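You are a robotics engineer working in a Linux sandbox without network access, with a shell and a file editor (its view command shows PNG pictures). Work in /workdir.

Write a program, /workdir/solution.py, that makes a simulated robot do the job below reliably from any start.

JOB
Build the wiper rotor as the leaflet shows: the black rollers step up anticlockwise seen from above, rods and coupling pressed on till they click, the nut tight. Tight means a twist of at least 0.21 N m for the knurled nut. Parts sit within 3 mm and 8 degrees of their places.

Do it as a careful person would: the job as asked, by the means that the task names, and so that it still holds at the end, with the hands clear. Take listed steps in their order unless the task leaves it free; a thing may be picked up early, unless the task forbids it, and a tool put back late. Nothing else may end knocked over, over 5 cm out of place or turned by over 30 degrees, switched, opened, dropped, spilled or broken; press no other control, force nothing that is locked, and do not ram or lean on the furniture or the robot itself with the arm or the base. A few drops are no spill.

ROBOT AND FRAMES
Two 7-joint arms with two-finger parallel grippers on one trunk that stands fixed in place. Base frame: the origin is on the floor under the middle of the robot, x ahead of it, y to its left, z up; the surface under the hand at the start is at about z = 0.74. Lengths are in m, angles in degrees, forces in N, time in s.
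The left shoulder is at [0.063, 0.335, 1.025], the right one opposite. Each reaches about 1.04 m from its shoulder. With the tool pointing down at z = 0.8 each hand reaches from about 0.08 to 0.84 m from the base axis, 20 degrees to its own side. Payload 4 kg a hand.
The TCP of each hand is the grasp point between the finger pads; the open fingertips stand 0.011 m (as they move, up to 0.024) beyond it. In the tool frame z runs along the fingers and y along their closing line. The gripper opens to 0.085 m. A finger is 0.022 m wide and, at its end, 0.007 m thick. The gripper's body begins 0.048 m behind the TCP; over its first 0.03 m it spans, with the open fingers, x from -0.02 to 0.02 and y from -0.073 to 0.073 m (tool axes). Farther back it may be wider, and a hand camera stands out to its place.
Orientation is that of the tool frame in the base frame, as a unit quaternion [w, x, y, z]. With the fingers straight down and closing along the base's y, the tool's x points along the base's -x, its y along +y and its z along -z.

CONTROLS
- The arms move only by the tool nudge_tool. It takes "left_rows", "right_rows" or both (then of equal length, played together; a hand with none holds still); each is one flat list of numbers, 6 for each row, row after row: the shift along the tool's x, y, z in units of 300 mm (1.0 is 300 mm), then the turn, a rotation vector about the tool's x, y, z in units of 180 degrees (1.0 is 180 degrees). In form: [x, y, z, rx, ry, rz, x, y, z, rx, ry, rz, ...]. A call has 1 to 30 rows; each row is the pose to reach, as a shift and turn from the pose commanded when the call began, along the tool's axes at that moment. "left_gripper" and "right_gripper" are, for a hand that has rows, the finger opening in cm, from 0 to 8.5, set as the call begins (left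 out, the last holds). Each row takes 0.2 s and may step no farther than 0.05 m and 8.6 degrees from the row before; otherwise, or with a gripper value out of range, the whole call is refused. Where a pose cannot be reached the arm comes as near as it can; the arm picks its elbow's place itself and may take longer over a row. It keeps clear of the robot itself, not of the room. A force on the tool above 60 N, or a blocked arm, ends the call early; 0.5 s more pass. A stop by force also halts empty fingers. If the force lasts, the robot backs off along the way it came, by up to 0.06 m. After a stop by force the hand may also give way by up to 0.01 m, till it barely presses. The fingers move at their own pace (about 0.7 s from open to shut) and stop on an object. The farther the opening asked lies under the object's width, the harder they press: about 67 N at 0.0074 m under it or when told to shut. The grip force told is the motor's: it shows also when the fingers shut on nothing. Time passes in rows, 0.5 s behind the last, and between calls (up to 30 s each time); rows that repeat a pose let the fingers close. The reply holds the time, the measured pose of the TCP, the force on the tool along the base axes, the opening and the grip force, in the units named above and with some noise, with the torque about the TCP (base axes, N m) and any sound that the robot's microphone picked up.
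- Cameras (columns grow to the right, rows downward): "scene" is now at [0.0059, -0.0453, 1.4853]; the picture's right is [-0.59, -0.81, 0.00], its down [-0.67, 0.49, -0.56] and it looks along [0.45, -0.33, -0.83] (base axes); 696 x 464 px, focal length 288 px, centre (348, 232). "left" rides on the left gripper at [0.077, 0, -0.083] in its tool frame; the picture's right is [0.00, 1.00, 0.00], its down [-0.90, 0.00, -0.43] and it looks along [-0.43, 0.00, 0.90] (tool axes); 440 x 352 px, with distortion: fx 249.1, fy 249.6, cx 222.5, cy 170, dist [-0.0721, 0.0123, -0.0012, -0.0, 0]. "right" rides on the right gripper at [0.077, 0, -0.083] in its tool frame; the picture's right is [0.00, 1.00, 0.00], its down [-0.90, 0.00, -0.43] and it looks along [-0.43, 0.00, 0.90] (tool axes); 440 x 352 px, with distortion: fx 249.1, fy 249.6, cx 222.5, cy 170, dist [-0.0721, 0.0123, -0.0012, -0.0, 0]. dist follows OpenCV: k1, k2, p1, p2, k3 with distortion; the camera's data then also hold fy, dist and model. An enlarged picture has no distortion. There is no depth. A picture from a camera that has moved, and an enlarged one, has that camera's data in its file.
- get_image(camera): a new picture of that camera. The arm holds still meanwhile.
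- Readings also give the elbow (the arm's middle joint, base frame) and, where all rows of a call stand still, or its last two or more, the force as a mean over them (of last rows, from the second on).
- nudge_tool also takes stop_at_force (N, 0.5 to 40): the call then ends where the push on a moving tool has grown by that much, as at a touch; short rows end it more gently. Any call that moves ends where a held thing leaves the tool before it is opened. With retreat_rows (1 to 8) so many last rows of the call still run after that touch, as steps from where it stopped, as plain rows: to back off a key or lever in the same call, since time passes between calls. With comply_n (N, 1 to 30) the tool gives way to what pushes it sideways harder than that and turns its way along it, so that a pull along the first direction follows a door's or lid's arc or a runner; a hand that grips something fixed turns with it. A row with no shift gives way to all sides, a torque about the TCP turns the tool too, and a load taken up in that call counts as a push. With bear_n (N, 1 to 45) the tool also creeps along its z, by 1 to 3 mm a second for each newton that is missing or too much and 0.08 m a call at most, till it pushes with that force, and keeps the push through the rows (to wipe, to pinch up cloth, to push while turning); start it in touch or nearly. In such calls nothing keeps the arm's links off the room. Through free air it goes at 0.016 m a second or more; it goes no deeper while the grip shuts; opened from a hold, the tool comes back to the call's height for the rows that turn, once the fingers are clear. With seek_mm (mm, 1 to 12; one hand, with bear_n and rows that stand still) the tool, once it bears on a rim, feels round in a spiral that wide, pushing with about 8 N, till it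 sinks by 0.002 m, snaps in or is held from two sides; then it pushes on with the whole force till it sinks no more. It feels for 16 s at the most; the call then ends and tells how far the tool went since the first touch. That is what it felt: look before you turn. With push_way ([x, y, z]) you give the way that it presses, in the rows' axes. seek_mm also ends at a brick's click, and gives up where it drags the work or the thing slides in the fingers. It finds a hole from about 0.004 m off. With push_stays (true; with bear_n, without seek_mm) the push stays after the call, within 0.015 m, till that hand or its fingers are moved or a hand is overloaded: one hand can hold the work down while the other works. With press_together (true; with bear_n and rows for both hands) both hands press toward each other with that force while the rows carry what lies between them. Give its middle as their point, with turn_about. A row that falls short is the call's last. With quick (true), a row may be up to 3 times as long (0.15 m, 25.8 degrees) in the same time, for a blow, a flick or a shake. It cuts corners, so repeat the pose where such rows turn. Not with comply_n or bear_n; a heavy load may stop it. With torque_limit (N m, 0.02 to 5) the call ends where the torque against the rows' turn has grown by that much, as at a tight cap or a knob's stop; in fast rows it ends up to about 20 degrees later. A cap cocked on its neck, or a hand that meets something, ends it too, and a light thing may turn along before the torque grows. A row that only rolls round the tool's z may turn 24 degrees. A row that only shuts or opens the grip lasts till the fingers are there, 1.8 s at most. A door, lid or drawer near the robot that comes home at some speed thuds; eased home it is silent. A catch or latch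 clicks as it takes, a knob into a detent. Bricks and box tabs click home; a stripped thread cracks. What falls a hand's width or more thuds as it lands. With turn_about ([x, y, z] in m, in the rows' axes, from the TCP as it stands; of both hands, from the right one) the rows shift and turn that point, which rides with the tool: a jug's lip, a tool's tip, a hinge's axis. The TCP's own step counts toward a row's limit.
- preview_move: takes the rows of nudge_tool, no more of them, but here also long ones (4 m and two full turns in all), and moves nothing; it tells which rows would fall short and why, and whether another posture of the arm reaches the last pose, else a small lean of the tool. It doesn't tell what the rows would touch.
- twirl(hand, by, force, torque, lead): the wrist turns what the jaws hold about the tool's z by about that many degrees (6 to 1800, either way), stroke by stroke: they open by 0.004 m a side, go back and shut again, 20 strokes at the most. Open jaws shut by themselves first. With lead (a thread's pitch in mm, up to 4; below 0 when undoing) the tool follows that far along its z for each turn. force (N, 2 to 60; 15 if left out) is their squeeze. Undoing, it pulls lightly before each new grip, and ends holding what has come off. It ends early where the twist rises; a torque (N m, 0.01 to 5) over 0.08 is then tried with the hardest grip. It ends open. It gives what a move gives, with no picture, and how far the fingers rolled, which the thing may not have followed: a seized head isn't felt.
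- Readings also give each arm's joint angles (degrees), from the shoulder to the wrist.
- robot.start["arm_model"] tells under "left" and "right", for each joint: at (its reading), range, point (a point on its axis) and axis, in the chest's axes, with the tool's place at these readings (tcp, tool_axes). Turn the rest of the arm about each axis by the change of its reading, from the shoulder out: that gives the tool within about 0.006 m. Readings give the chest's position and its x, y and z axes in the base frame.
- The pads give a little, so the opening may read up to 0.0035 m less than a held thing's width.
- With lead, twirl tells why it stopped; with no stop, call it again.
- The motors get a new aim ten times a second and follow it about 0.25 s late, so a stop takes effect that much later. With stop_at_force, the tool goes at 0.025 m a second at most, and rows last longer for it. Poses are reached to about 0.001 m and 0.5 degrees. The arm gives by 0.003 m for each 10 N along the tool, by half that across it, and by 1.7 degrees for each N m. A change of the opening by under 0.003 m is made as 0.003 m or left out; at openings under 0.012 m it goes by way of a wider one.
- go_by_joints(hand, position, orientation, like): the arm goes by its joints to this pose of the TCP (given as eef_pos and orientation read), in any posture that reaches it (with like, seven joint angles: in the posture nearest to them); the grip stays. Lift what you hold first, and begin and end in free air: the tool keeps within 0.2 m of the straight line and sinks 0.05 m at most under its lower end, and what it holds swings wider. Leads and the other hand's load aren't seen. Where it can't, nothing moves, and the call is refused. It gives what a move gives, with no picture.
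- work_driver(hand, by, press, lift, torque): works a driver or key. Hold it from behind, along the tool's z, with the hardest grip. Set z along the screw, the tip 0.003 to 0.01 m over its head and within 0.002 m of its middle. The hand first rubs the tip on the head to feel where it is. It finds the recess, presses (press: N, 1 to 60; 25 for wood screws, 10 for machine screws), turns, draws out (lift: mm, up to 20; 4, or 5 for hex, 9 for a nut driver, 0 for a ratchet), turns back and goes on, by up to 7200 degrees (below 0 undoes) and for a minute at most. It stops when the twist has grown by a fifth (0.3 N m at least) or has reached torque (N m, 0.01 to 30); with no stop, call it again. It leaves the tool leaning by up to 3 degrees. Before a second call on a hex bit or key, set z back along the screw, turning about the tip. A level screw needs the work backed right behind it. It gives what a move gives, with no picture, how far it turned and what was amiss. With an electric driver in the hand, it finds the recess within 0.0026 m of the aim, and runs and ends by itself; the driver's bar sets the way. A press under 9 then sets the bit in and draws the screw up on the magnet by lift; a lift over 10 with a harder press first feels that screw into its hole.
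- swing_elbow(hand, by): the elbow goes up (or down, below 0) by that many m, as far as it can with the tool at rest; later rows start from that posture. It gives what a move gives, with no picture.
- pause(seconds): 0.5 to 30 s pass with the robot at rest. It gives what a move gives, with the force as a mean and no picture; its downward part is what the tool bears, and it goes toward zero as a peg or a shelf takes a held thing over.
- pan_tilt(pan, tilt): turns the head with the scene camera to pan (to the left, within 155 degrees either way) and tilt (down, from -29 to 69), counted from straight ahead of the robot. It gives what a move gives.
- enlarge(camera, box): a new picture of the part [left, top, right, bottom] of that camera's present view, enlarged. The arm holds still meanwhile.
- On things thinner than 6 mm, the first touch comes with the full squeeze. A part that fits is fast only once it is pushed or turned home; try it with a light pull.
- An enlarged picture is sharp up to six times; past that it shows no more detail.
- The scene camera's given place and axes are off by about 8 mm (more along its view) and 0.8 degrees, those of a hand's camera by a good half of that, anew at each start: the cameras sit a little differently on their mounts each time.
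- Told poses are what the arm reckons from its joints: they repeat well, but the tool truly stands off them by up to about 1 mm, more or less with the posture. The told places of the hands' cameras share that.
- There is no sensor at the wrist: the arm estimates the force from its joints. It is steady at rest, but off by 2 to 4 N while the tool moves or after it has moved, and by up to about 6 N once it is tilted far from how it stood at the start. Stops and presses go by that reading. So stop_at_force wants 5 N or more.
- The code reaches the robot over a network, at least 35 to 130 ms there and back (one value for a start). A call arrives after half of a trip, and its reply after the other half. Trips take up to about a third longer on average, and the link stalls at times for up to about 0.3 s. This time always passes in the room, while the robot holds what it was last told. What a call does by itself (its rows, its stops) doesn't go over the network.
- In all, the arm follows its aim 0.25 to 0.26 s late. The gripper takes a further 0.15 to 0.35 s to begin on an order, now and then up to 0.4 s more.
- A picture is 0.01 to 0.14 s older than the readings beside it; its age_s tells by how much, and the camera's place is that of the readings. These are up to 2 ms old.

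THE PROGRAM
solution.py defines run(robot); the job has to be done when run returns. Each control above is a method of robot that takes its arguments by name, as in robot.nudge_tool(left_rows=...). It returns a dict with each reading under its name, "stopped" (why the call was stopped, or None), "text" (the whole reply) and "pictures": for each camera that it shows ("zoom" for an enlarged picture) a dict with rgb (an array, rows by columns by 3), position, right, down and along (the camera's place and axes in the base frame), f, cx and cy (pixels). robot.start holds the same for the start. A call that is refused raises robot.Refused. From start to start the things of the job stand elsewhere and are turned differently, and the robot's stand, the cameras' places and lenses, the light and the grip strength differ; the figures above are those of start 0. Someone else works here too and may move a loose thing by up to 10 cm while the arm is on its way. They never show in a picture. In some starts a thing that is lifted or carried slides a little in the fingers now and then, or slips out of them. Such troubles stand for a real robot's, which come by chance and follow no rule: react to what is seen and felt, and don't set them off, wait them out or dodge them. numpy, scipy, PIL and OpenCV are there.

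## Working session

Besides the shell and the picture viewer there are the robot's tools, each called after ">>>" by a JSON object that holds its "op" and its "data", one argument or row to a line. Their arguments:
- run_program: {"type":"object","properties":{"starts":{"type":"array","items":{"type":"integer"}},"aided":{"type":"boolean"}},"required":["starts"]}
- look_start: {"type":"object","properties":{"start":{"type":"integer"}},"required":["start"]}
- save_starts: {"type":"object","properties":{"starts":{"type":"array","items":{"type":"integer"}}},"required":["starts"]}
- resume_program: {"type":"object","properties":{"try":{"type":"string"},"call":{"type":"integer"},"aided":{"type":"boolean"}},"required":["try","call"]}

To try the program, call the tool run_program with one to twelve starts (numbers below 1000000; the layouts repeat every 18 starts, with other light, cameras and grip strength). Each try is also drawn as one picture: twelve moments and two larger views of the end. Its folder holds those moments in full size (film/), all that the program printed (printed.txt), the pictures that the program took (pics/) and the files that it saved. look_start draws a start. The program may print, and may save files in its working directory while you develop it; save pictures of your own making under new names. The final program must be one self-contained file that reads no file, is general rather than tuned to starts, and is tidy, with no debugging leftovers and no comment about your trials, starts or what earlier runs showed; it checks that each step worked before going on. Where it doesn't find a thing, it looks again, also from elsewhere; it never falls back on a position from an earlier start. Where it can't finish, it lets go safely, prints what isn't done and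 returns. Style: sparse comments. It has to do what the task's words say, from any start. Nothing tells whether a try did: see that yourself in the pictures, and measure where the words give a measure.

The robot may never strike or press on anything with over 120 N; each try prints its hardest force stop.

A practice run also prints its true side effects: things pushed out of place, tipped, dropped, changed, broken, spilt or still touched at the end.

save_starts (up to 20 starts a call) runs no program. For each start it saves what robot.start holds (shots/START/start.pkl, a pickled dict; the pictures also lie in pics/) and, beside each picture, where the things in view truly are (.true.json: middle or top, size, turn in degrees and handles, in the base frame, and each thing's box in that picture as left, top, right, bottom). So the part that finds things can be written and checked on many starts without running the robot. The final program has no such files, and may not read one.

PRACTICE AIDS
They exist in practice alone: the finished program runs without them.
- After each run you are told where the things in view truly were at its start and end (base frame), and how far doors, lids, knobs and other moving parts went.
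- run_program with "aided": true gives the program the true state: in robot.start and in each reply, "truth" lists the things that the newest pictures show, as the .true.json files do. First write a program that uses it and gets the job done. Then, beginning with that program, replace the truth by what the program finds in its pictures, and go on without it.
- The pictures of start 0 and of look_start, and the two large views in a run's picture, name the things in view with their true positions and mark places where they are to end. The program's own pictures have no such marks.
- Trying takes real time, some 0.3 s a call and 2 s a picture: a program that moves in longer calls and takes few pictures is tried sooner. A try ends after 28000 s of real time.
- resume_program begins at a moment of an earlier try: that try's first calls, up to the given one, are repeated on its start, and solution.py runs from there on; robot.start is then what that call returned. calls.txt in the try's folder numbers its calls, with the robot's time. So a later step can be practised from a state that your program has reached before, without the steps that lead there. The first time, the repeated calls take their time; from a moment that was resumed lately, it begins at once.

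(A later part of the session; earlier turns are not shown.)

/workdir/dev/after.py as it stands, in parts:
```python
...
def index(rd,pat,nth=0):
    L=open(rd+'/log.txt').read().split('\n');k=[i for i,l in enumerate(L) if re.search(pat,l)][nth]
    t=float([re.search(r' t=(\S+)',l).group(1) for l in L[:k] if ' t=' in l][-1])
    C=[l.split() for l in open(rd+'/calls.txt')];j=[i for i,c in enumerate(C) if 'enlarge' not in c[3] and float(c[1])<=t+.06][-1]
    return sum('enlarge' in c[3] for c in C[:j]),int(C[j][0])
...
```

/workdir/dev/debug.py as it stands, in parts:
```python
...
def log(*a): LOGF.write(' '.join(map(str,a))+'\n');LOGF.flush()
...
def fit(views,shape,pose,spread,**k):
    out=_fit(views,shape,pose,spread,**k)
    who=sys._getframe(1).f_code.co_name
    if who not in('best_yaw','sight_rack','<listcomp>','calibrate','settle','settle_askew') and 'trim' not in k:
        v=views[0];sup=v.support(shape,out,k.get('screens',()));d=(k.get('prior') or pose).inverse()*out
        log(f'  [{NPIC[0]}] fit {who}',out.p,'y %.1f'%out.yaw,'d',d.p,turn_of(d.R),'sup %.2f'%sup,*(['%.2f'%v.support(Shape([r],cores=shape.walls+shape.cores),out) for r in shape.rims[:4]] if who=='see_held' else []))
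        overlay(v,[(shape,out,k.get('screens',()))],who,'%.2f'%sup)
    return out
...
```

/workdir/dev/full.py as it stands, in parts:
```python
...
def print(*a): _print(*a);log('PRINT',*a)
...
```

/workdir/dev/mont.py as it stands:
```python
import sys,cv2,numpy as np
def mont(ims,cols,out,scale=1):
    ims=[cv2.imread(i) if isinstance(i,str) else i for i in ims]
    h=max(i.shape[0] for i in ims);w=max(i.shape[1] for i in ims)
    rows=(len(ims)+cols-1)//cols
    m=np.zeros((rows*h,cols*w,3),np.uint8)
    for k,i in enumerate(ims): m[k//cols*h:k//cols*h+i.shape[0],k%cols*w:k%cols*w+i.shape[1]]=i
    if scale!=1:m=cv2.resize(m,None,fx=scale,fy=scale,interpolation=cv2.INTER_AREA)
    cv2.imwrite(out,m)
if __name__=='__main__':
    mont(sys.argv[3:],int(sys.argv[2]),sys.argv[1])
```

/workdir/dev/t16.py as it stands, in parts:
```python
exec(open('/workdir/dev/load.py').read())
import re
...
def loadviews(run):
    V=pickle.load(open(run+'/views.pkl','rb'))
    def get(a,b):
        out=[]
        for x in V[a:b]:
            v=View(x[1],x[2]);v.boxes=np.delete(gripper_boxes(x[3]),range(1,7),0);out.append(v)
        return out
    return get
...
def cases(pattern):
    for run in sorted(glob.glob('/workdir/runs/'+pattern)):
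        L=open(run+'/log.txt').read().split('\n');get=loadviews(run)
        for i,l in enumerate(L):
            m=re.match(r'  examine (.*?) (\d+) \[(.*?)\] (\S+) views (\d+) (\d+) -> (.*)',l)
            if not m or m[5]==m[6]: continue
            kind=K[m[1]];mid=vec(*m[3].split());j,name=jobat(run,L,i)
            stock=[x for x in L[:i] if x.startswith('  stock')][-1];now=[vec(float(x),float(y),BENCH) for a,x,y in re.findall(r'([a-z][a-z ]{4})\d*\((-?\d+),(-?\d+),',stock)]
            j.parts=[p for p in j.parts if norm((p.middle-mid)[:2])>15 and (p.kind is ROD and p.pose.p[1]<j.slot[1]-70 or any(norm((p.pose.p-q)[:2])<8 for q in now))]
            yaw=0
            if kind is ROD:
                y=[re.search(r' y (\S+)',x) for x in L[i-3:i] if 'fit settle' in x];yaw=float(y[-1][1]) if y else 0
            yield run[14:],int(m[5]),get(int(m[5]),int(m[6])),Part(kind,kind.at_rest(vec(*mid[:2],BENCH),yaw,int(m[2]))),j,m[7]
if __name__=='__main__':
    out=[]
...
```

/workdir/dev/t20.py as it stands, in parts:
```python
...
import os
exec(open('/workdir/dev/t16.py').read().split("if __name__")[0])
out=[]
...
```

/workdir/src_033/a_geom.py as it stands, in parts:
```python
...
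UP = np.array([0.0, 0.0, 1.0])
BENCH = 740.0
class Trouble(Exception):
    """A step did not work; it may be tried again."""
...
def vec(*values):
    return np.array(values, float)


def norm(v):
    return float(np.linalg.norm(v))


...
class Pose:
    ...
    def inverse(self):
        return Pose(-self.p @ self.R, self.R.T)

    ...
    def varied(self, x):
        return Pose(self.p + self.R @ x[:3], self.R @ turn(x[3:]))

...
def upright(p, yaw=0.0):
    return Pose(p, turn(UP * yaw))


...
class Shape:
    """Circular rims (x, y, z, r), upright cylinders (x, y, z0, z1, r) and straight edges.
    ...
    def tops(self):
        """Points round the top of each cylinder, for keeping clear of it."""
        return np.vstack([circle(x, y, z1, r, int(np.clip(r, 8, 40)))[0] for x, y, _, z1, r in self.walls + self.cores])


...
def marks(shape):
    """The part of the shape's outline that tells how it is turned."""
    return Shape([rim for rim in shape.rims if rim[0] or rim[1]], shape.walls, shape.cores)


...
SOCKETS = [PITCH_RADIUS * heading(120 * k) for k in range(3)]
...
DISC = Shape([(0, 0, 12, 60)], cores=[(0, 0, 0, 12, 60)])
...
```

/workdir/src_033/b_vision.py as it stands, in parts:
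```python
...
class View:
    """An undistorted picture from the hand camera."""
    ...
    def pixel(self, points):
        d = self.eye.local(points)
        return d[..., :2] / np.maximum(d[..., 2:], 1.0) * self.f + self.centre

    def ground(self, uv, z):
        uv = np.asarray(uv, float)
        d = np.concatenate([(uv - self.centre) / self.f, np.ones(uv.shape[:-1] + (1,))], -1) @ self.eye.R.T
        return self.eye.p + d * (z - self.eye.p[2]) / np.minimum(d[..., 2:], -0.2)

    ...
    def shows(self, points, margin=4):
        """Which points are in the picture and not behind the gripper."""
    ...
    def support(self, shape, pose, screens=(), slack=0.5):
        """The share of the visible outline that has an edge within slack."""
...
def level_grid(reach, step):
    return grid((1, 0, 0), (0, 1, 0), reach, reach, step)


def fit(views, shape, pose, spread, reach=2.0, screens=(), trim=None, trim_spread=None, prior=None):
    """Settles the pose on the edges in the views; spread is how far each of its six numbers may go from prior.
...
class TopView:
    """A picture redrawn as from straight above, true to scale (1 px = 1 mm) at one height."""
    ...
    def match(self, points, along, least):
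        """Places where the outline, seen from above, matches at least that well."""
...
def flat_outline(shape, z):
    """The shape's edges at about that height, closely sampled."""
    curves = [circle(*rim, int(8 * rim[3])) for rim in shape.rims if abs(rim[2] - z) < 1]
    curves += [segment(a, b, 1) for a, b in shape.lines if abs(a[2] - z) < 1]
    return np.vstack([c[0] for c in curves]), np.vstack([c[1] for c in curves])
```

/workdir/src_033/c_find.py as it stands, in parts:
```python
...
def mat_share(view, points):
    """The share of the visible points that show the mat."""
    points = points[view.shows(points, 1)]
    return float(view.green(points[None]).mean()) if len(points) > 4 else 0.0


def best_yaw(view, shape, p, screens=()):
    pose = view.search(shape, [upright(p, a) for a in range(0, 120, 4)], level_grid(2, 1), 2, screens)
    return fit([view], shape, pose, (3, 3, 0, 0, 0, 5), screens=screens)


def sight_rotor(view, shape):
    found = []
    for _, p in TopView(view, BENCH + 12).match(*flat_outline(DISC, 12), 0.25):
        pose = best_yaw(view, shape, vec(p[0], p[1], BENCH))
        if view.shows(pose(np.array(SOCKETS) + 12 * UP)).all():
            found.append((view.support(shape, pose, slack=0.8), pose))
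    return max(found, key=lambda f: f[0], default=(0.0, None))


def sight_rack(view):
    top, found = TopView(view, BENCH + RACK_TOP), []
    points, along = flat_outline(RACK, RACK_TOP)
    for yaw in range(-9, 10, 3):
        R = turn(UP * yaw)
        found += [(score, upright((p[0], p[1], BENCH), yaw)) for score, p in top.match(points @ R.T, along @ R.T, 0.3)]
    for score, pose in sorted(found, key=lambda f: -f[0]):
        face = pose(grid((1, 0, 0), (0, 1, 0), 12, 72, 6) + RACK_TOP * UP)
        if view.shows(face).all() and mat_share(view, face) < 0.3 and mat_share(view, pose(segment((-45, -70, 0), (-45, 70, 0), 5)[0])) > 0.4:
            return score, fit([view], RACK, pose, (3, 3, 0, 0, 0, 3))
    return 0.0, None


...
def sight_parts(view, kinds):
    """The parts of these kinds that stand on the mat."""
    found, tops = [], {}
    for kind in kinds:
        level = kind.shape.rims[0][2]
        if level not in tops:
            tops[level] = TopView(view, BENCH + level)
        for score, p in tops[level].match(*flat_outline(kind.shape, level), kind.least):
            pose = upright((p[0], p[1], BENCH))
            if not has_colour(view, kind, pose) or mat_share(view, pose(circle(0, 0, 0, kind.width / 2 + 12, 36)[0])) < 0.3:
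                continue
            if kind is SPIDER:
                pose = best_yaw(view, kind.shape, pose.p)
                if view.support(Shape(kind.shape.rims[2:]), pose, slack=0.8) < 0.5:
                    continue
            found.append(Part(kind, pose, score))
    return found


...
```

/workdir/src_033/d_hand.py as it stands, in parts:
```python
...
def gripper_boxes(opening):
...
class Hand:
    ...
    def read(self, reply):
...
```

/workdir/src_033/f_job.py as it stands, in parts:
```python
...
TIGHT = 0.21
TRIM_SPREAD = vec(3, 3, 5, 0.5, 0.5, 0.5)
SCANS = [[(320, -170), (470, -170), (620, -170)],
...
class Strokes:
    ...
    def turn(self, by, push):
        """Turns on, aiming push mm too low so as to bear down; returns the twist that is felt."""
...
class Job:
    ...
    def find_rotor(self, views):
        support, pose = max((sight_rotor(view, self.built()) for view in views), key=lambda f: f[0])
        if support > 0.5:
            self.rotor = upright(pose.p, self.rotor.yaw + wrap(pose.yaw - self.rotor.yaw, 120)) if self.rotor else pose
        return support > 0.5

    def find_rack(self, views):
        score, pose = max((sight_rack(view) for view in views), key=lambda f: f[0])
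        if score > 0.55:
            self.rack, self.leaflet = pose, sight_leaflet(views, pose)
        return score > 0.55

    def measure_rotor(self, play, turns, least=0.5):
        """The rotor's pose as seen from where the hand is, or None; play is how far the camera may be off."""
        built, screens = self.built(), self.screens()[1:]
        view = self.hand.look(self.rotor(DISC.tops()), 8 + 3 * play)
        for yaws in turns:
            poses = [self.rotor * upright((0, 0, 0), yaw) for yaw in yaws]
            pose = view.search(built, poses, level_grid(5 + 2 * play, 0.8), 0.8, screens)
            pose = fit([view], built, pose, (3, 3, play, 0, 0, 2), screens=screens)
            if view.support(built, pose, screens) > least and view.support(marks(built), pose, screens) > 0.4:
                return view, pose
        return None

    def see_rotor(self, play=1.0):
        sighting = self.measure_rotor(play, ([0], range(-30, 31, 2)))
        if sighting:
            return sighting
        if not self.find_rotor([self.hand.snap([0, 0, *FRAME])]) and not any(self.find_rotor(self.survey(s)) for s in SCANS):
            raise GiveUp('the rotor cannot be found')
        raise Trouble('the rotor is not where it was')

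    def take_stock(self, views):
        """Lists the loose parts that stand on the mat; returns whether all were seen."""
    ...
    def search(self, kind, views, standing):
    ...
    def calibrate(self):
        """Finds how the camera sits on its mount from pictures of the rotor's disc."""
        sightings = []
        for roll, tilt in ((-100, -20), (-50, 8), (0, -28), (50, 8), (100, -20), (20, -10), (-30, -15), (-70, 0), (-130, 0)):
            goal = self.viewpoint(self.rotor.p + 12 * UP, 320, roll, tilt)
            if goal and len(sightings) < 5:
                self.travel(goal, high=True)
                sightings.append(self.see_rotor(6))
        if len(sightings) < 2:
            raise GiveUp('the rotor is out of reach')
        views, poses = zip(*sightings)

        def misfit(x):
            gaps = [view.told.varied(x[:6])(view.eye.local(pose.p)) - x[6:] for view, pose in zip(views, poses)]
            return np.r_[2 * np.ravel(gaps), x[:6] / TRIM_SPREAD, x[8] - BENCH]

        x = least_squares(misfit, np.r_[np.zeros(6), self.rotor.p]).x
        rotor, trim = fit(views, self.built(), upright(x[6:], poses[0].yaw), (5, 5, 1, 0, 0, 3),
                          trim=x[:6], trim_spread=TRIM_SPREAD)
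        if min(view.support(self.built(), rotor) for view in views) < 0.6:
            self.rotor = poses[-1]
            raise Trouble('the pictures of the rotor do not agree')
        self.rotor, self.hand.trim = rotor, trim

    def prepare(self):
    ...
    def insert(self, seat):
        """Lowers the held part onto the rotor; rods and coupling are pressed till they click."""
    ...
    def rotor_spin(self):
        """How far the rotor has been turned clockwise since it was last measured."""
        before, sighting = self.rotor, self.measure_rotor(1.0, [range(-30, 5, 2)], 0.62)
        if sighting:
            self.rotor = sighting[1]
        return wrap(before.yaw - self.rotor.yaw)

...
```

View /tmp/m.png

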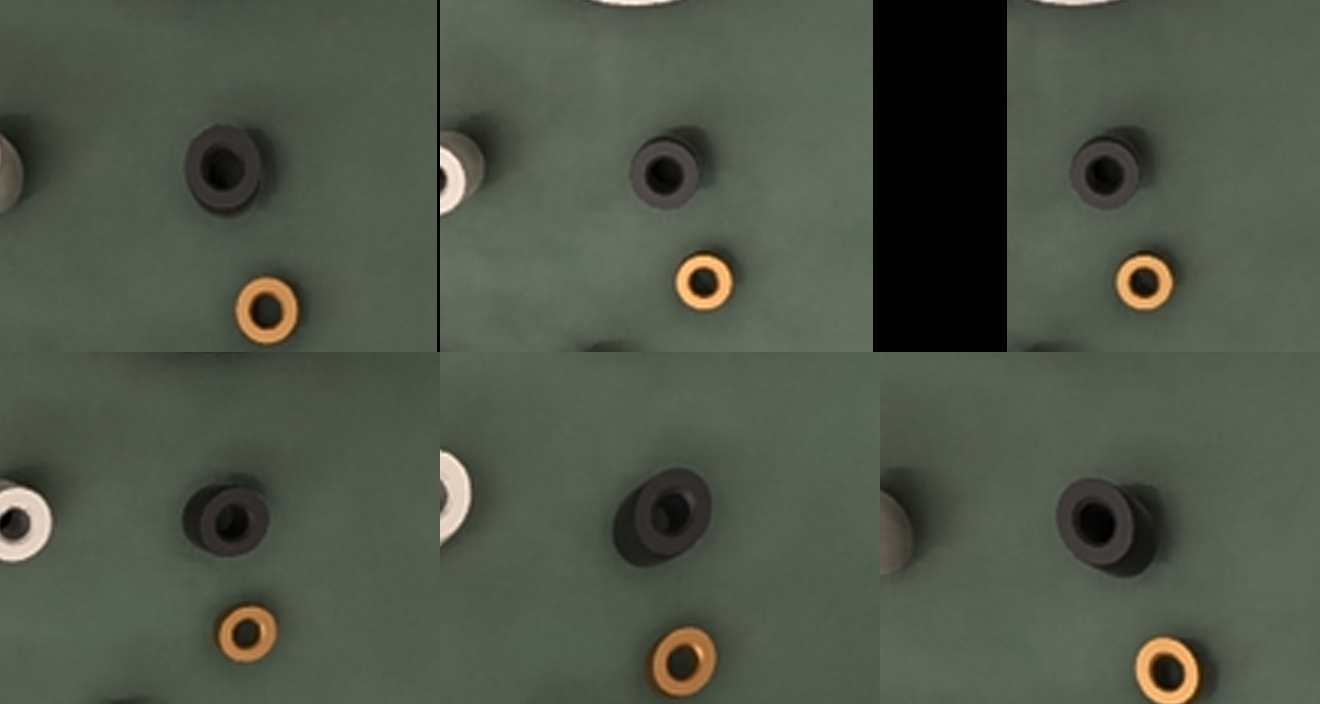

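```bash
cd /workdir && python - <<'E'
import re
p='src/c_find.py';s=open(p).read()
old=s[s.index('def sight_rotor'):s.index('def sight_rack')]
new='''def sight_rotor(view, shape):
    """The rotor's pose and how well the view bears it out; its scale is left open, as the camera may be off."""
    top, (points, along), found = TopView(view, BENCH + 12), flat_outline(DISC, 12), []
    discs = [(-score, view.eye.p + (p - view.eye.p) / scale)
             for scale in np.linspace(0.955, 1.045, 7) for score, p in top.match(scale * points, along, 0.25)]
    for _, p in sorted(discs, key=price)[:6]:
        pose = best_yaw(view, shape, p - 12 * UP)
        if view.shows(pose(np.array(SOCKETS) + 12 * UP)).all():
            found.append((view.support(shape, pose, slack=0.8), upright(view.ground(view.pixel(pose.p), BENCH), pose.yaw)))
    return max(found, key=lambda f: f[0], default=(0.0, None))


'''
s=s.replace(old,new)
s=s.replace('''                if view.support(Shape(kind.shape.rims[2:]), pose, slack=0.8) < 0.5:
                    continue
''','''                arms = pose([t * s + 8 * UP for s in SOCKETS for t in (0.45, 0.55, 0.65, 0.75)])
                if view.support(Shape(kind.shape.rims[2:]), pose, slack=0.8) < 0.5 or mat_share(view, arms) > 0.3:
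                    continue
''')
open(p,'w').write(s)
p='src/f_job.py';s=open(p).read()
old=s[s.index('    def measure_rotor'):s.index('    def see_rotor')]
new='''    def measure_rotor(self, play, turns, least=0.5):
        """The rotor's pose as seen from where the hand is, or None; play is how far the camera may be off."""
        built, screens = self.built(), self.screens()[1:]
        view = self.hand.look(self.rotor(DISC.tops()), 8 + 3 * play)
        ray, step = self.rotor.p - view.eye.p, 0.7 + play / 10
        shifts = np.vstack([level_grid(5 + 2 * play, step) + 3 * k * ray / norm(ray) for k in range(1 - play, play)])
        for yaws in turns:
            pose = view.search(built, [self.rotor * upright((0, 0, 0), yaw) for yaw in yaws], shifts, step, screens)
            pose = fit([view], built, pose, (3, 3, play, 0, 0, 2), screens=screens)
            if view.support(built, pose, screens) > least and view.support(marks(built), pose, screens) > 0.4:
                return view, pose
        return None

'''
s=s.replace(old,new)
s=s.replace('def see_rotor(self, play=1.0)','def see_rotor(self, play=1)').replace('self.see_rotor(6)','self.see_rotor(8)').replace('self.measure_rotor(1.0,','self.measure_rotor(1,')
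s=s.replace('TRIM_SPREAD = vec(3, 3, 5, 0.5, 0.5, 0.5)','TRIM_SPREAD = vec(3.5, 3.5, 6, 0.5, 0.5, 0.5)')
open(p,'w').write(s)
E
cat > dev/t23.py <<'E'
"""prepare() offline on logged views with synthetic camera errors: t23.py seed size runs..."""
exec(open('/workdir/dev/t16.py').read().split("if __name__")[0])
class H:
    def look(self,*a): return self.views.pop(0)
def case(run,rng,size):
    V=pickle.load(open(run+'/views.pkl','rb'));L=open(run+'/log.txt').read().split('\n')
    first=[i for i,x in enumerate(V) if np.any(x[2])][0];trim=V[first][2]
    ns=6 if sum(l.startswith('jump') for l in L[:[i for i,l in enumerate(L) if l.startswith('== calib')][0]])<8 else 18
    err=rng.normal(0,1,6)*vec(3.2,3.2,5.5,.35,.35,.35)*size;err[2]=rng.choice([-1,1])*rng.uniform(6,18)
    def mk(x):
        v=View(x[1],trim);t=v.eye*Pose(err[:3],turn(err[3:])).inverse();d=dict(x[1],position=t.p/1000,right=t.R[:,0],down=t.R[:,1],along=t.R[:,2])
        v=View(d,np.zeros(6));v.boxes=np.delete(gripper_boxes(x[3]),range(1,7),0);return v
    j=Job.__new__(Job);j.rotor=j.rack=j.held=None;j.fitted=[];j.parts=[];j.bumps=[];j.upset=False;j.hand=H();t0=time.time()
    sv=[mk(x) for x in V[:ns]];cv=[mk(x) for x in V[first-5:first]]
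    best=max(sight_rotor(v,j.built())[0] for v in sv);rk=max(sight_rack(v)[0] for v in sv)
    ok=j.find_rotor(sv),j.find_rack(sv);r0=j.rotor;t1=time.time()
    j.hand.views=list(cv);j.viewpoint=lambda *a:1;j.travel=lambda *a,**k:0;sup=[]
    def see(play):
        s=j.measure_rotor(play,([0],range(-30,31,2)))
        if not s: raise Trouble('lost')
        sup.append(s[0].support(j.built(),s[1]));return s
    j.see_rotor=see
    try: j.calibrate();res=np.abs(j.hand.trim-err)
    except Trouble as t: print(run[14:],'FAIL',t,err,sup);return
    for v in sv: v.eye=v.told.varied(j.hand.trim)
    j.find_rack(sv);st=j.take_stock(sv)
    print(run[14:],err.round(0)[:3],'rotor %.2f rack %.2f'%(best,rk),'moved %.0f'%norm(r0.p-j.rotor.p),'sup %.2f'%min(sup),'err %.1f %.2f'%(res[:3].max(),res[3:].max()),st,'%.0f %.0fs'%(t1-t0,time.time()-t1),flush=True)
rng=np.random.default_rng(int(sys.argv[1]))
for run in sys.argv[3:]: 
    try: case('/workdir/'+run,rng,float(sys.argv[2]))
    except Exception as e: print(run,'ERR',repr(e))
E
(python dev/t23.py 1 1.3 runs/025_start* > /tmp/o1.txt & python dev/t23.py 2 1.3 runs/034_start10[1-9] runs/034_start11* > /tmp/o2.txt; wait); cat /tmp/o1.txt /tmp/o2.txt
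```

```text
025_start1 [  1.   3. -11.] rotor 0.95 rack 0.83 moved 7 sup 0.83 err 0.1 0.03 True 10 9s
025_start13 [ 2.  1. 10.] rotor 0.81 rack 0.87 moved 2 sup 0.81 err 0.2 0.08 True 11 9s
025_start18 [  2.   0. -12.] rotor 0.93 rack 0.82 moved 7 sup 0.93 err 0.3 0.15 True 9 9s
025_start19 [  4. -11. -18.] rotor 0.98 rack 0.82 moved 17 sup 0.87 err 0.7 0.13 True 10 10s
025_start20 [ -1.   9. -12.] rotor 0.95 rack 0.87 moved 8 sup 0.81 err 1.1 0.20 True 9 8s
025_start21 [ -7.   1. -16.] rotor 0.92 rack 0.89 moved 7 sup 0.87 err 0.3 0.12 True 8 8s
025_start24 [-0.  0.  8.] rotor 0.87 rack 0.94 moved 7 sup 0.92 err 0.6 0.36 True 9 9s
025_start25 [ 3. -2. 12.] rotor 0.83 rack 0.89 moved 12 sup 0.87 err 0.3 0.10 True 8 8s
025_start26 [ -1.   0. -14.] rotor 0.92 rack 0.82 moved 7 sup 0.87 err 0.2 0.03 True 9 9s
025_start27 [  3.  -7. -13.] rotor 0.90 rack 0.89 moved 15 sup 0.85 err 0.5 0.19 True 9 8s
025_start28 [  1.   4. -15.] rotor 0.97 rack 0.87 moved 5 sup 0.87 err 0.4 0.07 True 9 8s
025_start31 [ -7.  -5. -10.] rotor 0.81 rack 0.94 moved 13 sup 0.87 err 0.9 0.18 True 10 8s
034_start101 [ 1. -2.  7.] rotor 0.90 rack 0.84 moved 12 sup 0.69 err 1.4 0.25 True 10 8s
034_start102 [  1.  -2. -11.] rotor 0.98 rack 0.92 moved 4 sup 0.89 err 1.2 0.21 True 11 9s
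034_start103 [-0.  2. 17.] rotor 0.93 rack 0.85 moved 7 sup 0.87 err 0.7 0.11 True 11 9s
034_start104 [ 2. -4.  7.] rotor 0.84 rack 0.84 moved 10 sup 0.79 err 0.1 0.18 True 9 8s
034_start105 [ 4.  1. 13.] rotor 0.94 rack 0.88 moved 5 sup 0.86 err 0.8 0.33 True 31 20s
034_start106 [-5. -2. 14.] rotor 0.91 rack 0.78 moved 9 sup 0.78 err 1.5 0.44 True 11 8s
034_start107 [ 4. -1. 17.] rotor 0.96 rack 0.86 moved 16 sup 0.82 err 1.1 0.52 True 10 9s
034_start108 [ 5.  0. -8.] rotor 0.91 rack 0.84 moved 14 sup 0.87 err 1.3 0.22 True 9 8s
034_start109 [  3.  -1. -12.] rotor 0.96 rack 0.84 moved 5 sup 0.86 err 0.5 0.09 True 10 9s
034_start110 [  5.   0. -12.] rotor 0.92 rack 0.86 moved 4 sup 0.89 err 1.0 0.35 True 8 7s
034_start111 [ -5.  -4. -15.] rotor 0.91 rack 0.86 moved 7 sup 0.87 err 0.9 0.17 True 8 8s
```

```bash
cd /workdir; for s in 101 105 108 111; do echo "#### $s"; sed -n '/^DROP/,$p' runs/034_start$s/log.txt | grep -E "^(==|PRINT|DROP|TRUTH \('guide|  (examine|identified|turn|shift|drag|landing|lined|\[[0-9]+\] fit (see_held|sighted)))|snap" | sed 's/array//g; s/  */ /g' | cut -c1-150 | head -32; done
```

```text
#### 101
DROP guide rod [ 585.4 -232. 1012.4] rel rotor [-22.8 -80. 272.1]
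PRINT guide rod B the move was cut short
 [10] fit sighted [ 625.5 -246. 740. ] y 0.0 d [-0. 0.1 0. ] [0. 0. 0.] sup 0.06
 [11] fit sighted [ 625.4 -246.2 740. ] y -0.0 d [-0.1 -0.2 -0. ] [ 0. -0. -0.] sup 0.08
 [12] fit sighted [ 625.7 -246.1 740. ] y -0.0 d [ 0.1 -0. -0. ] [ 0. 0. -0.] sup 0.08
 examine guide rod 0 [ 585.2 -232.4 807.5] 0.60 views 37 40 -> None
 [15] fit see_held [ 474. -193.2 844.4] y -133.8 d [-0.5 -0.4 1.6] [-0.1 -0.5 -0. ] sup 0.95 1.00 0.64
 lined [155. 0.] foot [ 1.3 1. 19. ] grip [ -0.2 -0.6 125.2]
play<bear<press t=210.3 [ 474.2 -193. 871.1] F [-1.6 -2.3 12.7] w 10.0 g 46 heard: snap
 [16] fit sighted [ 473.7 -192.9 744.6] y 71.5 d [ 0.1 -0.3 0.1] [ 0. -0. -0.] sup 1.00
== guide rod C cpu 50
 [17] fit sighted [ 625.4 -306.5 740. ] y -0.0 d [-0.1 -0.4 -0. ] [ 0. -0. -0.] sup 0.25
 [18] fit sighted [ 625.6 -306.2 740. ] y -0.0 d [ 0.1 -0.2 -0. ] [ 0. 0. -0.] sup 0.08
 [19] fit sighted [ 625.5 -306.1 740. ] y 0.0 d [-0.1 -0. -0. ] [ 0. -0. 0.] sup 0.07
 identified 0.67 askew False
 examine guide rod 90 [ 491.5 -295.9 744.9] 1.00 views 65 68 -> (90, ([ 491.2, -298.9, 743. ]), 169, 90)
 examine guide rod 90 [ 491.2 -298.9 743. ] 1.00 views 68 71 -> None
PRINT guide rod C no guide rod is to be had
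 [23] fit sighted [ 625.5 -306.4 740. ] y -0.0 d [-0.1 -0.4 -0. ] [ 0. -0. -0.] sup 0.27
 [24] fit sighted [ 625.6 -306.4 740. ] y -0.0 d [ 0. -0.3 -0. ] [ 0. 0. -0.] sup 0.07
 [25] fit sighted [ 625.5 -306.2 740. ] y -0.0 d [-0.1 -0.1 -0. ] [ 0. -0. -0.] sup 0.08
 identified 0.81 askew False
 examine guide rod 90 [ 491.3 -295.8 744.9] 1.00 views 92 95 -> (90, ([ 490.9, -299.2, 743.1]), 168, 90)
 examine guide rod 90 [ 490.9 -299.2 743.1] 1.00 views 95 98 -> None
PRINT guide rod C no guide rod is to be had
PRINT LOST guide rod C
PRINT The rotor is built.
#### 105
DROP guide rod [ 445.8 -333. 969.8] rel rotor [ -28.6 -106.1 229.7]
PRINT guide rod A the move was cut short
 [6] fit sighted [ 674.8 -353.5 738. ] y 0.0 d [ 0.3 -0. -2.2] [0. 0. 0.] sup 0.19
 [7] fit sighted [ 675. -353.5 738.3] y -0.0 d [ 0.5 0. -1.8] [ 0. 0. -0.] sup 0.14
 [8] fit sighted [ 674.6 -353.5 739.9] y 0.0 d [ 0.1 -0. -0.2] [0. 0. 0.] sup 0.05
 examine guide rod 0 [ 445.8 -333.8 807.5] 0.60 views 45 48 -> None
 examine guide rod 90 [374.7 222.3 745. ] 0.58 views 48 51 -> None
 examine guide rod 90 [419.5 222.5 744.9] 0.56 views 51 54 -> None
 [11] fit see_held [ 319.5 -307.5 842.1] y -101.3 d [ 0.1 -0.3 -0.1] [-0.3 -0. -0. ] sup 0.95 0.92 1.00
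 lined [145. 0.] foot [ 0.1 0.5 18.9] grip [ -0.6 -0.2 127.6]
play<go<_go2 t=272.2 [ 320.2 -308.1 871.8] F [ 0.6 -2. -1. ] w 9.9 g 73 3 (right hand): the force on the tool changed by as much as heard: snap
 [12] fit sighted [ 320.3 -308.5 744.1] y 113.6 d [-0.4 -0.6 0. ] [ 0. -0. 0.] sup 0.97
== guide rod B cpu 83
 [15] fit see_held [ 311.1 -384. 842.3] y 88.7 d [ 0.4 -0.2 -1.5] [-0.2 -0.1 -0. ] sup 0.93 1.00 1.00
 lined [335. 0.] foot [ 0.3 0.4 19.3] grip [ -0.6 -0.3 127.8]
play<go<_go2 t=301.2 [ 311.3 -383.5 872.6] F [-0.9 0.8 0.5] w 9.6 g 73 3 (right hand): the force on the tool changed by as much as heard: snap
 [16] fit sighted [ 311.2 -383.9 743. ] y 113.8 d [ 0.3 0.1 -1.5] [-0. 0. 0.] sup 0.90
== guide rod C cpu 84
 [17] fit sighted [ 674.7 -233.5 740.1] y -0.0 d [ 0. -0.1 -0. ] [ 0. 0. -0.] sup 0.09
 [18] fit sighted [ 674.7 -233.4 740.1] y 0.0 d [ 0. 0.1 -0. ] [-0. 0. 0.] sup 0.07
 [19] fit sighted [ 674.6 -233.5 740.1] y -0.0 d [-0.1 -0. -0. ] [ 0. -0. -0.] sup 0.08
 examine guide rod 0 [ 445.8 -333.8 807.5] 0.60 views 83 86 -> None
 examine guide rod 90 [421.9 398. 745.4] 0.53 views 86 88 -> None
PRINT guide rod C no guide rod is to be had
 [20] fit sighted [ 674.7 -233.5 740.1] y -0.0 d [ 0. -0. -0.] [ 0. 0. -0.] sup 0.09
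 [21] fit sighted [ 674.8 -233.4 740.1] y -0.0 d [ 0.1 0.1 -0. ] [-0. 0. -0.] sup 0.09
 [22] fit sighted [ 674.7 -233.5 740.1] y -0.0 d [ 0.1 -0. 0. ] [ 0. 0. -0.] sup 0.07
 examine guide rod 0 [ 445.8 -333.8 807.5] 0.60 views 109 112 -> None
 examine guide rod 90 [414.7 220.9 745.1] 0.59 views 112 115 -> None
PRINT guide rod C no guide rod is to be had
PRINT LOST guide rod C
PRINT The rotor is built.
#### 108
DROP guide rod [ 595.1 -256.4 917.1] rel rotor [237.4 -32. 175.8]
PRINT guide rod C the move was cut short
 [15] fit see_held [ 417.4 -443.1 842.9] y 140.5 d [-0.2 -0.3 -0.1] [ 0.5 -0.8 0. ] sup 0.23 0.21 0.00
 [16] fit see_held [ 493. -349.7 843.5] y 140.5 d [-0.4 0. 0.1] [ 0.2 -0.3 0. ] sup 0.24 0.08 0.14
 [17] fit see_held [ 455.6 -320.8 877.7] y 140.3 d [0.4 0.1 0.2] [-0. -0. -0.] sup 0.57 0.33 0.29
 [18] fit see_held [ 453.5 -319.1 875.4] y 140.3 d [-1. 0.1 0.4] [-0. 0.2 0. ] sup 0.52 0.29 0.29
 [19] fit see_held [ 459.7 -324. 870.9] y 140.3 d [-0.9 0. 0.4] [-0. 0.4 0. ] sup 0.47 0.25 0.21
PRINT guide rod C the guide rod has left the fingers
TRUTH ('guide rod', 651, -316, 745) {'size': [0.01, 0.01, 0.135], 'yaw': 1.0, 'tilt': 90, 'foot_top_z': [0.74, 0.75]}
 [20] fit sighted [ 623.4 -234.4 740.3] y -0.0 d [ 0. 0.1 -0. ] [-0. 0. -0.] sup 0.07
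 [21] fit sighted [ 623.4 -234.4 740.3] y -0.0 d [ 0. 0. -0.] [-0. 0. -0.] sup 0.07
 [22] fit sighted [ 622.9 -234.4 740.7] y -0.0 d [-0.5 0. 0.5] [-0. -0. -0.] sup 0.11
 examine guide rod 0 [ 625.6 -234. 807.5] 0.60 views 44 47 -> None
 examine guide rod 90 [372.3 236.6 745. ] 0.47 views 47 50 -> None
 examine thrust ring 90 [237.3 221.5 751. ] 0.54 views 50 53 -> None
 identified 0.99 askew False
 examine thrust ring 0 [314. 84.1 758. ] 0.12 views 53 56 -> (0, ([316.5, 78.8, 745.6]), 120, 0)
 [26] fit sighted [ 623.4 -234.3 740.3] y -0.0 d [-0. 0.1 -0. ] [-0. -0. -0.] sup 0.07
 [27] fit sighted [ 623.4 -234.4 740.2] y 0.0 d [ 0. 0. -0.1] [-0. 0. 0.] sup 0.09
 [28] fit sighted [ 623.1 -234.4 740.3] y -0.0 d [-0.3 -0. -0. ] [ 0. -0. -0.] sup 0.11
 examine guide rod 0 [ 625.6 -234. 807.5] 0.60 views 77 80 -> None
 examine thrust ring 90 [234.3 240.9 751. ] 0.55 views 80 83 -> None
PRINT guide rod C no guide rod is to be had
 [29] fit sighted [ 623.4 -234.3 740.3] y -0.0 d [-0. 0.1 -0. ] [-0. -0. -0.] sup 0.07
 [30] fit sighted [ 623.4 -234.3 740.3] y 0.0 d [-0. 0.1 0.1] [-0. 0. 0.] sup 0.07
 [31] fit sighted [ 622.9 -234.5 740.3] y -0.0 d [-0.5 -0.1 -0. ] [ 0. -0. -0.] sup 0.14
 examine guide rod 0 [ 625.6 -234. 807.5] 0.60 views 104 107 -> None
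 examine thrust ring 90 [235.3 227.9 751. ] 0.58 views 107 110 -> None
 examine thrust ring 90 [230.1 483.1 751. ] 0.58 views 110 110 -> None
 identified 0.99 askew False
 examine thrust ring 0 [326. 21.4 758. ] 0.10 views 110 113 -> (0, ([317.8, 26.6, 745.2]), 24, 0)
PRINT guide rod C no guide rod is to be had
#### 111
DROP guide rod [ 638.3 -241.7 968.9] rel rotor [ 87.8 -129.3 228.5]
PRINT guide rod A the move was cut short
 [6] fit sighted [ 723.8 -245.3 739.2] y 0.0 d [ 0.1 -0. -0.9] [0. 0. 0.] sup 0.22
 [7] fit sighted [ 723.8 -245.2 740.4] y -0.0 d [0.1 0.1 0.3] [-0. 0. -0.] sup 0.14
 [8] fit sighted [ 723.6 -245.3 740.1] y 0.0 d [-0.1 0. -0. ] [0. 0. 0.] sup 0.10
 identified 0.92 askew False
 examine guide rod 90 [ 606.8 -268.3 744.6] 1.00 views 33 36 -> (90, ([ 603.3, -267.7, 744.9]), 155, 90)
 [14] fit see_held [ 504.1 -225.1 845. ] y -119.9 d [-1.2 -0.3 1.8] [-0.3 0. 0. ] sup 0.91 1.00 0.93
 lined [175. 0.] foot [ 0.4 0.5 19.1] grip [ 0.9 -0.3 124.5]
play<go<_go2 t=191.4 [ 502.9 -227.1 869.5] F [-1.8 1.3 -0.5] w 10.1 g 40 3 (right hand): the force on the tool changed by as much as heard: snap
 [15] fit sighted [ 503. -226.4 745.1] y 65.1 d [ 0.4 -0.3 -0. ] [ 0. 0. -0.] sup 0.96
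== guide rod B cpu 48
DROP guide rod [ 553. -237.7 1047.3] rel rotor [ 55.2 -50.4 306.7]
PRINT guide rod B the move was cut short
TRUTH ('guide rod', 506, -243, 757) {'size': [0.01, 0.01, 0.135], 'yaw': 99.0, 'tilt': 90, 'foot_top_z': [0.751, 0.763]}
 [17] fit sighted [ 723.6 -185.5 739.2] y -0.0 d [ 0.2 0.1 -1.1] [-0. 0. -0.] sup 0.12
 [18] fit sighted [ 723.3 -185.5 740.7] y -0.0 d [-0.1 0. 0.4] [-0. -0. -0.] sup 0.14
 [19] fit sighted [ 723.4 -185.3 741.5] y 0.0 d [-0. 0.2 1.3] [-0. -0. 0.] sup 0.19
 identified 0.86 askew False
 examine guide rod 90 [ 610.4 -263.9 744.9] 1.00 views 62 65 -> (90, ([ 608.4, -266.2, 745.1]), 157, 90)
 examine guide rod 0 [ 554.3 -236. 807.5] 0.60 views 65 68 -> None
 examine guide rod 90 [421.3 272.3 744.9] 0.57 views 68 71 -> None
 examine guide rod 90 [469. 342.4 745. ] 0.49 views 71 74 -> None
 identified 0.87 askew False
 examine guide rod 90 [ 608.4 -266.2 745.1] 1.00 views 74 77 -> (90, ([ 608.1, -266.1, 745.4]), 157, 90)
 turn inf None
 shift guide rod (([ 595.2, -260.5, 764.4]), ([ 0., 0., -100.]), ([-39.7, -91.8, 0. ]), 9.0)
 landing 90 (([392.1, -26.6, 764.2]), ([ 0., 0., -100.]))
 identified 0.82 askew False
 examine guide rod 90 [381.9 -16.7 745. ] 1.00 views 77 80 -> (90, ([381.2, -19.2, 743.5]), -40, 90)
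 turn 5.5 (([420.2, -51.5, 762.4]), ([-59. , 48.8, -64.3]))
 [29] fit sighted [ 723.4 -185.7 740.3] y -0.0 d [ 0. -0.2 0.1] [ 0. 0. -0.] sup 0.10
```

```bash
cd /workdir && python - <<'E'
import cv2,glob,numpy as np
ims=[]
for s in (101,105,108,111):
    f=sorted(glob.glob(f'runs/034_start{s}/film/*'));print(s,[x.split('/')[-1] for x in f][-4:])
E
sed -n '/turn 5.5/,$p' runs/034_start111/log.txt | head -24 | cut -c1-170; tail -n 12 runs/034_start111/log.txt | cut -c1-170; cat dev/after.py | head -30
```

```text
101 ['08_245s.png', '09_309s.png', '10_406s.png', '11_461s.png']
105 ['08_299s.png', '09_399s.png', '10_476s.png', '11_544s.png']
108 ['08_320s.png', '09_423s.png', '10_507s.png', '11_602s.png']
111 ['08_652s.png', '09_917s.png', '10_1081s.png', '11_1246s.png']
  turn 5.5 (array([420.2, -51.5, 762.4]), array([-59. ,  48.8, -64.3]))
jump<_j<travel t=476.2 [419.8 -51.3 813.6] F [-3.2 -1.4 -0.9] w 23.4 g 0  [ 11  57  -4  82 -36  78 146]
play<go<_go2 t=477.4 [420.4 -51.3 789. ] F [-2.5 -0.9 -0.5] w 23.4 g 0 
play<go<_go2 t=479.2 [420.3 -51.5 764.1] F [-2.2 -2.3  5.9] w 24.1 g 1 
play<grip<pick t=480.6 [420.1 -52.3 763.9] F [-2.5 -2.8  3.7] w 0.0 g 33 
play<grip<pick t=482.6 [420.  -52.4 764. ] F [-1.2 -0.7 -0.8] w 24.1 g 0 
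play<go<_go2 t=484.0 [420.4 -51.9 812.8] F [-3.2 -1.3 -2.2] w 24.1 g 0 
play<go<_go2 t=485.5 [420.6 -51.6 812.3] F [-3.7 -1.8 -2.2] w 85.1 g 0 
jump<_j<travel t=495.5 [ 319.7 -170.1 1120.5] F [-0.6 -0.3 -0.1] w 85.1 g 0  [ 34  -6  -2  99   5  81 -37]
TRUTH ('long roller', 520, -47, 758) {'size': [0.026, 0.026, 0.036], 'yaw': -143.0, 'tilt': 0, 'foot_top_z': [0.74, 0.776]}
jump<_j<travel t=497.6 [ 470.2 -170.1 1120. ] F [-4.8 -0.6 -0.5] w 85.1 g 0  [ 24  12   0  80   3  81 -24]
jump<_j<travel t=500.3 [ 620.2 -170.4 1120.1] F [-2.6  0.1  1.9] w 85.1 g 0  [ 18  34   2  47   1  92 -16]
  stock True trim [0.1 3.4 1.2 0.4 0.1 0. ] top s(569,-425,1.0) distr(440,-127,1.0) thrus(537,-120,1.0) thrus(510,4,1.0) thrus(583,-80,1.0) white(584,-142,1.0) white(516,
jump<_j<travel t=510.9 [ 600.1   30.3 1120.4] F [-3.  -0.7  0.1] w 85.1 g 0  [ 36  48   3  20   3 104 -34]
jump<_j<travel t=513.7 [ 449.6   30.  1119.9] F [-1.4 -0.7  0.2] w 85.1 g 0  [ 47  26   2  59   5  89 -45]
jump<_j<travel t=515.7 [ 300.    29.8 1120.3] F [-0.5 -0.4  0.8] w 85.1 g 0  [ 60  13  -2  78   8  85 -62]
jump<_j<travel t=519.9 [ 300.2 -330.  1120.3] F [-1.4  1.3  0.3] w 85.1 g 0  [  0 -16   0 106   0  82   1]
jump<_j<travel t=521.8 [ 450.9 -330.1 1119.6] F [-3.9 -1.   1.1] w 85.1 g 0  [ 0  5  1 88  0 79  1]
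jump<_j<travel t=524.2 [ 600.5 -330.1 1119.3] F [-3.9  0.5  0.6] w 85.1 g 0  [ 0 26  1 60 -1 86  1]
  stock True trim [0.1 3.4 1.2 0.4 0.1 0. ] top s(567,-426,1.0) distr(443,-128,1.0) thrus(537,-120,1.0) thrus(510,4,1.0) thrus(583,-80,1.0) knurl(696,-416,1.0) white(584,
jump<_j<travel t=550.0 [ 734.4 -183.1 1002.2] F [-3.2 -0.5  1.4] w 85.1 g 0  [12 58  0 21  0 96  0]
  [29] fit sighted [ 723.4 -185.7  740.3] y -0.0 d [ 0.  -0.2  0.1] [ 0.  0. -0.] sup 0.10
jump<_j<travel t=553.5 [ 732.4 -192.3 1001.9] F [-3.2  1.7  0.3] w 85.1 g 0  [ 14  58   3  21   2  97 -50]
  [30] fit sighted [ 723.6 -185.2  740.5] y 0.0 d [0.2 0.3 0.3] [-0.  0.  0.] sup 0.11
jump<_j<travel t=1227.4 [522.4 254.8 960. ] F [-1.5 -1.1  0.9] w 85.1 g 0  [52 50  0 48  1 60 44]
jump<_j<travel t=1230.4 [560.5  36.  958.5] F [-1.6 -0.3 -0.2] w 85.1 g 0  [ 36  59   2  26  -2 104   1]
jump<_j<travel t=1234.4 [561.6 -27.6 959.3] F [-2.5  0.2 -0.6] w 85.1 g 0  [ 27  46   1  54  -9  85 -59]
jump<_j<travel t=1241.3 [501.2  56.6 958.5] F [-0.8 -1.   1. ] w 85.1 g 0  [45 46 -2 54 10 85 59]
  identified 0.98 askew False
  examine thrust ring 90 [516.2   3.5 751. ] 1.00 views 198 201 -> (0, array([512.6,   2.7, 744.3]), 162, 0)
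  round top s0(567,-426,1.0) distr0(443,-129,1.0) thrus0(582,-78,1.0) thrus0(537,-120,1.0) knurl0(696,-417,1.0) white0(584,-144,1.0) white0(612,15,1.0) white0(516,-48,1.0
PRINT guide rod C no guide rod is to be had
PRINT LOST guide rod C
PRINT The rotor is built.
play<go<_go2 t=1244.8 [500.7  57.  984.4] F [-2.1  0.  -0.8] w 85.1 g 0 
jump<_j<travel t=1246.1 [ 501.2   57.2 1044.4] F [-0.8  1.1 -0.9] w 85.1 g 0  [ 45  45  -2  40  10 100  61]
"""after.py run_dir 'regex in log' count [skip] [scale]: montage of the pictures taken after that log line -> /tmp/m.png"""
import sys,re,pickle,numpy as np,cv2
sys.path.insert(0,'/workdir/dev')
from mont import mont
def index(rd,pat,nth=0):
    L=open(rd+'/log.txt').read().split('\n');k=[i for i,l in enumerate(L) if re.search(pat,l)][nth]
    t=float([re.search(r' t=(\S+)',l).group(1) for l in L[:k] if ' t=' in l][-1])
    C=[l.split() for l in open(rd+'/calls.txt')];j=[i for i,c in enumerate(C) if 'enlarge' not in c[3] and float(c[1])<=t+.06][-1]
    return sum('enlarge' in c[3] for c in C[:j]),int(C[j][0])
if __name__=='__main__':
    rd,pat,n=sys.argv[1],sys.argv[2],int(sys.argv[3]);pat,_,nth=pat.partition('#');i,call=index(rd,pat,int(nth or 0));i+=int((sys.argv[4:]or[0])[0]);V=pickle.load(open(rd+'/views.pkl','rb'));ims=[]
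    for k in range(i,min(i+n,len(V))):
        im=np.ascontiguousarray(V[k][1]['rgb'][...,::-1]);cv2.putText(im,str(k),(4,16),0,.6,(0,255,255),2);ims.append(im)
    mont(ims,min(n,int((sys.argv[6:]or[3])[0])),'/tmp/m.png',float((sys.argv[5:]or[1])[0]));print('view',i,'call',call)
```

```bash
cd /workdir && python - <<'E'
import sys,pickle,cv2,numpy as np
sys.path.insert(0,'dev')
from mont import mont
def g(run,idx):
    V=pickle.load(open(f'runs/034_start{run}/views.pkl','rb'));out=[]
    for k in idx:
        im=np.ascontiguousarray(V[k][1]['rgb'][...,::-1]);cv2.putText(im,f'{run}:{k}',(4,16),0,.6,(0,255,255),2);out.append(im)
    return out
mont(g(101,[65,66,67,68,69,70])+g(111,[77,78,79]),3,'/tmp/m.png',1)
mont(g(105,[24,25,26,27,28,29])+g(108,[27,28,29,30,39,40]),4,'/tmp/m2.png',.8)
E
```

```text
(no output)
```

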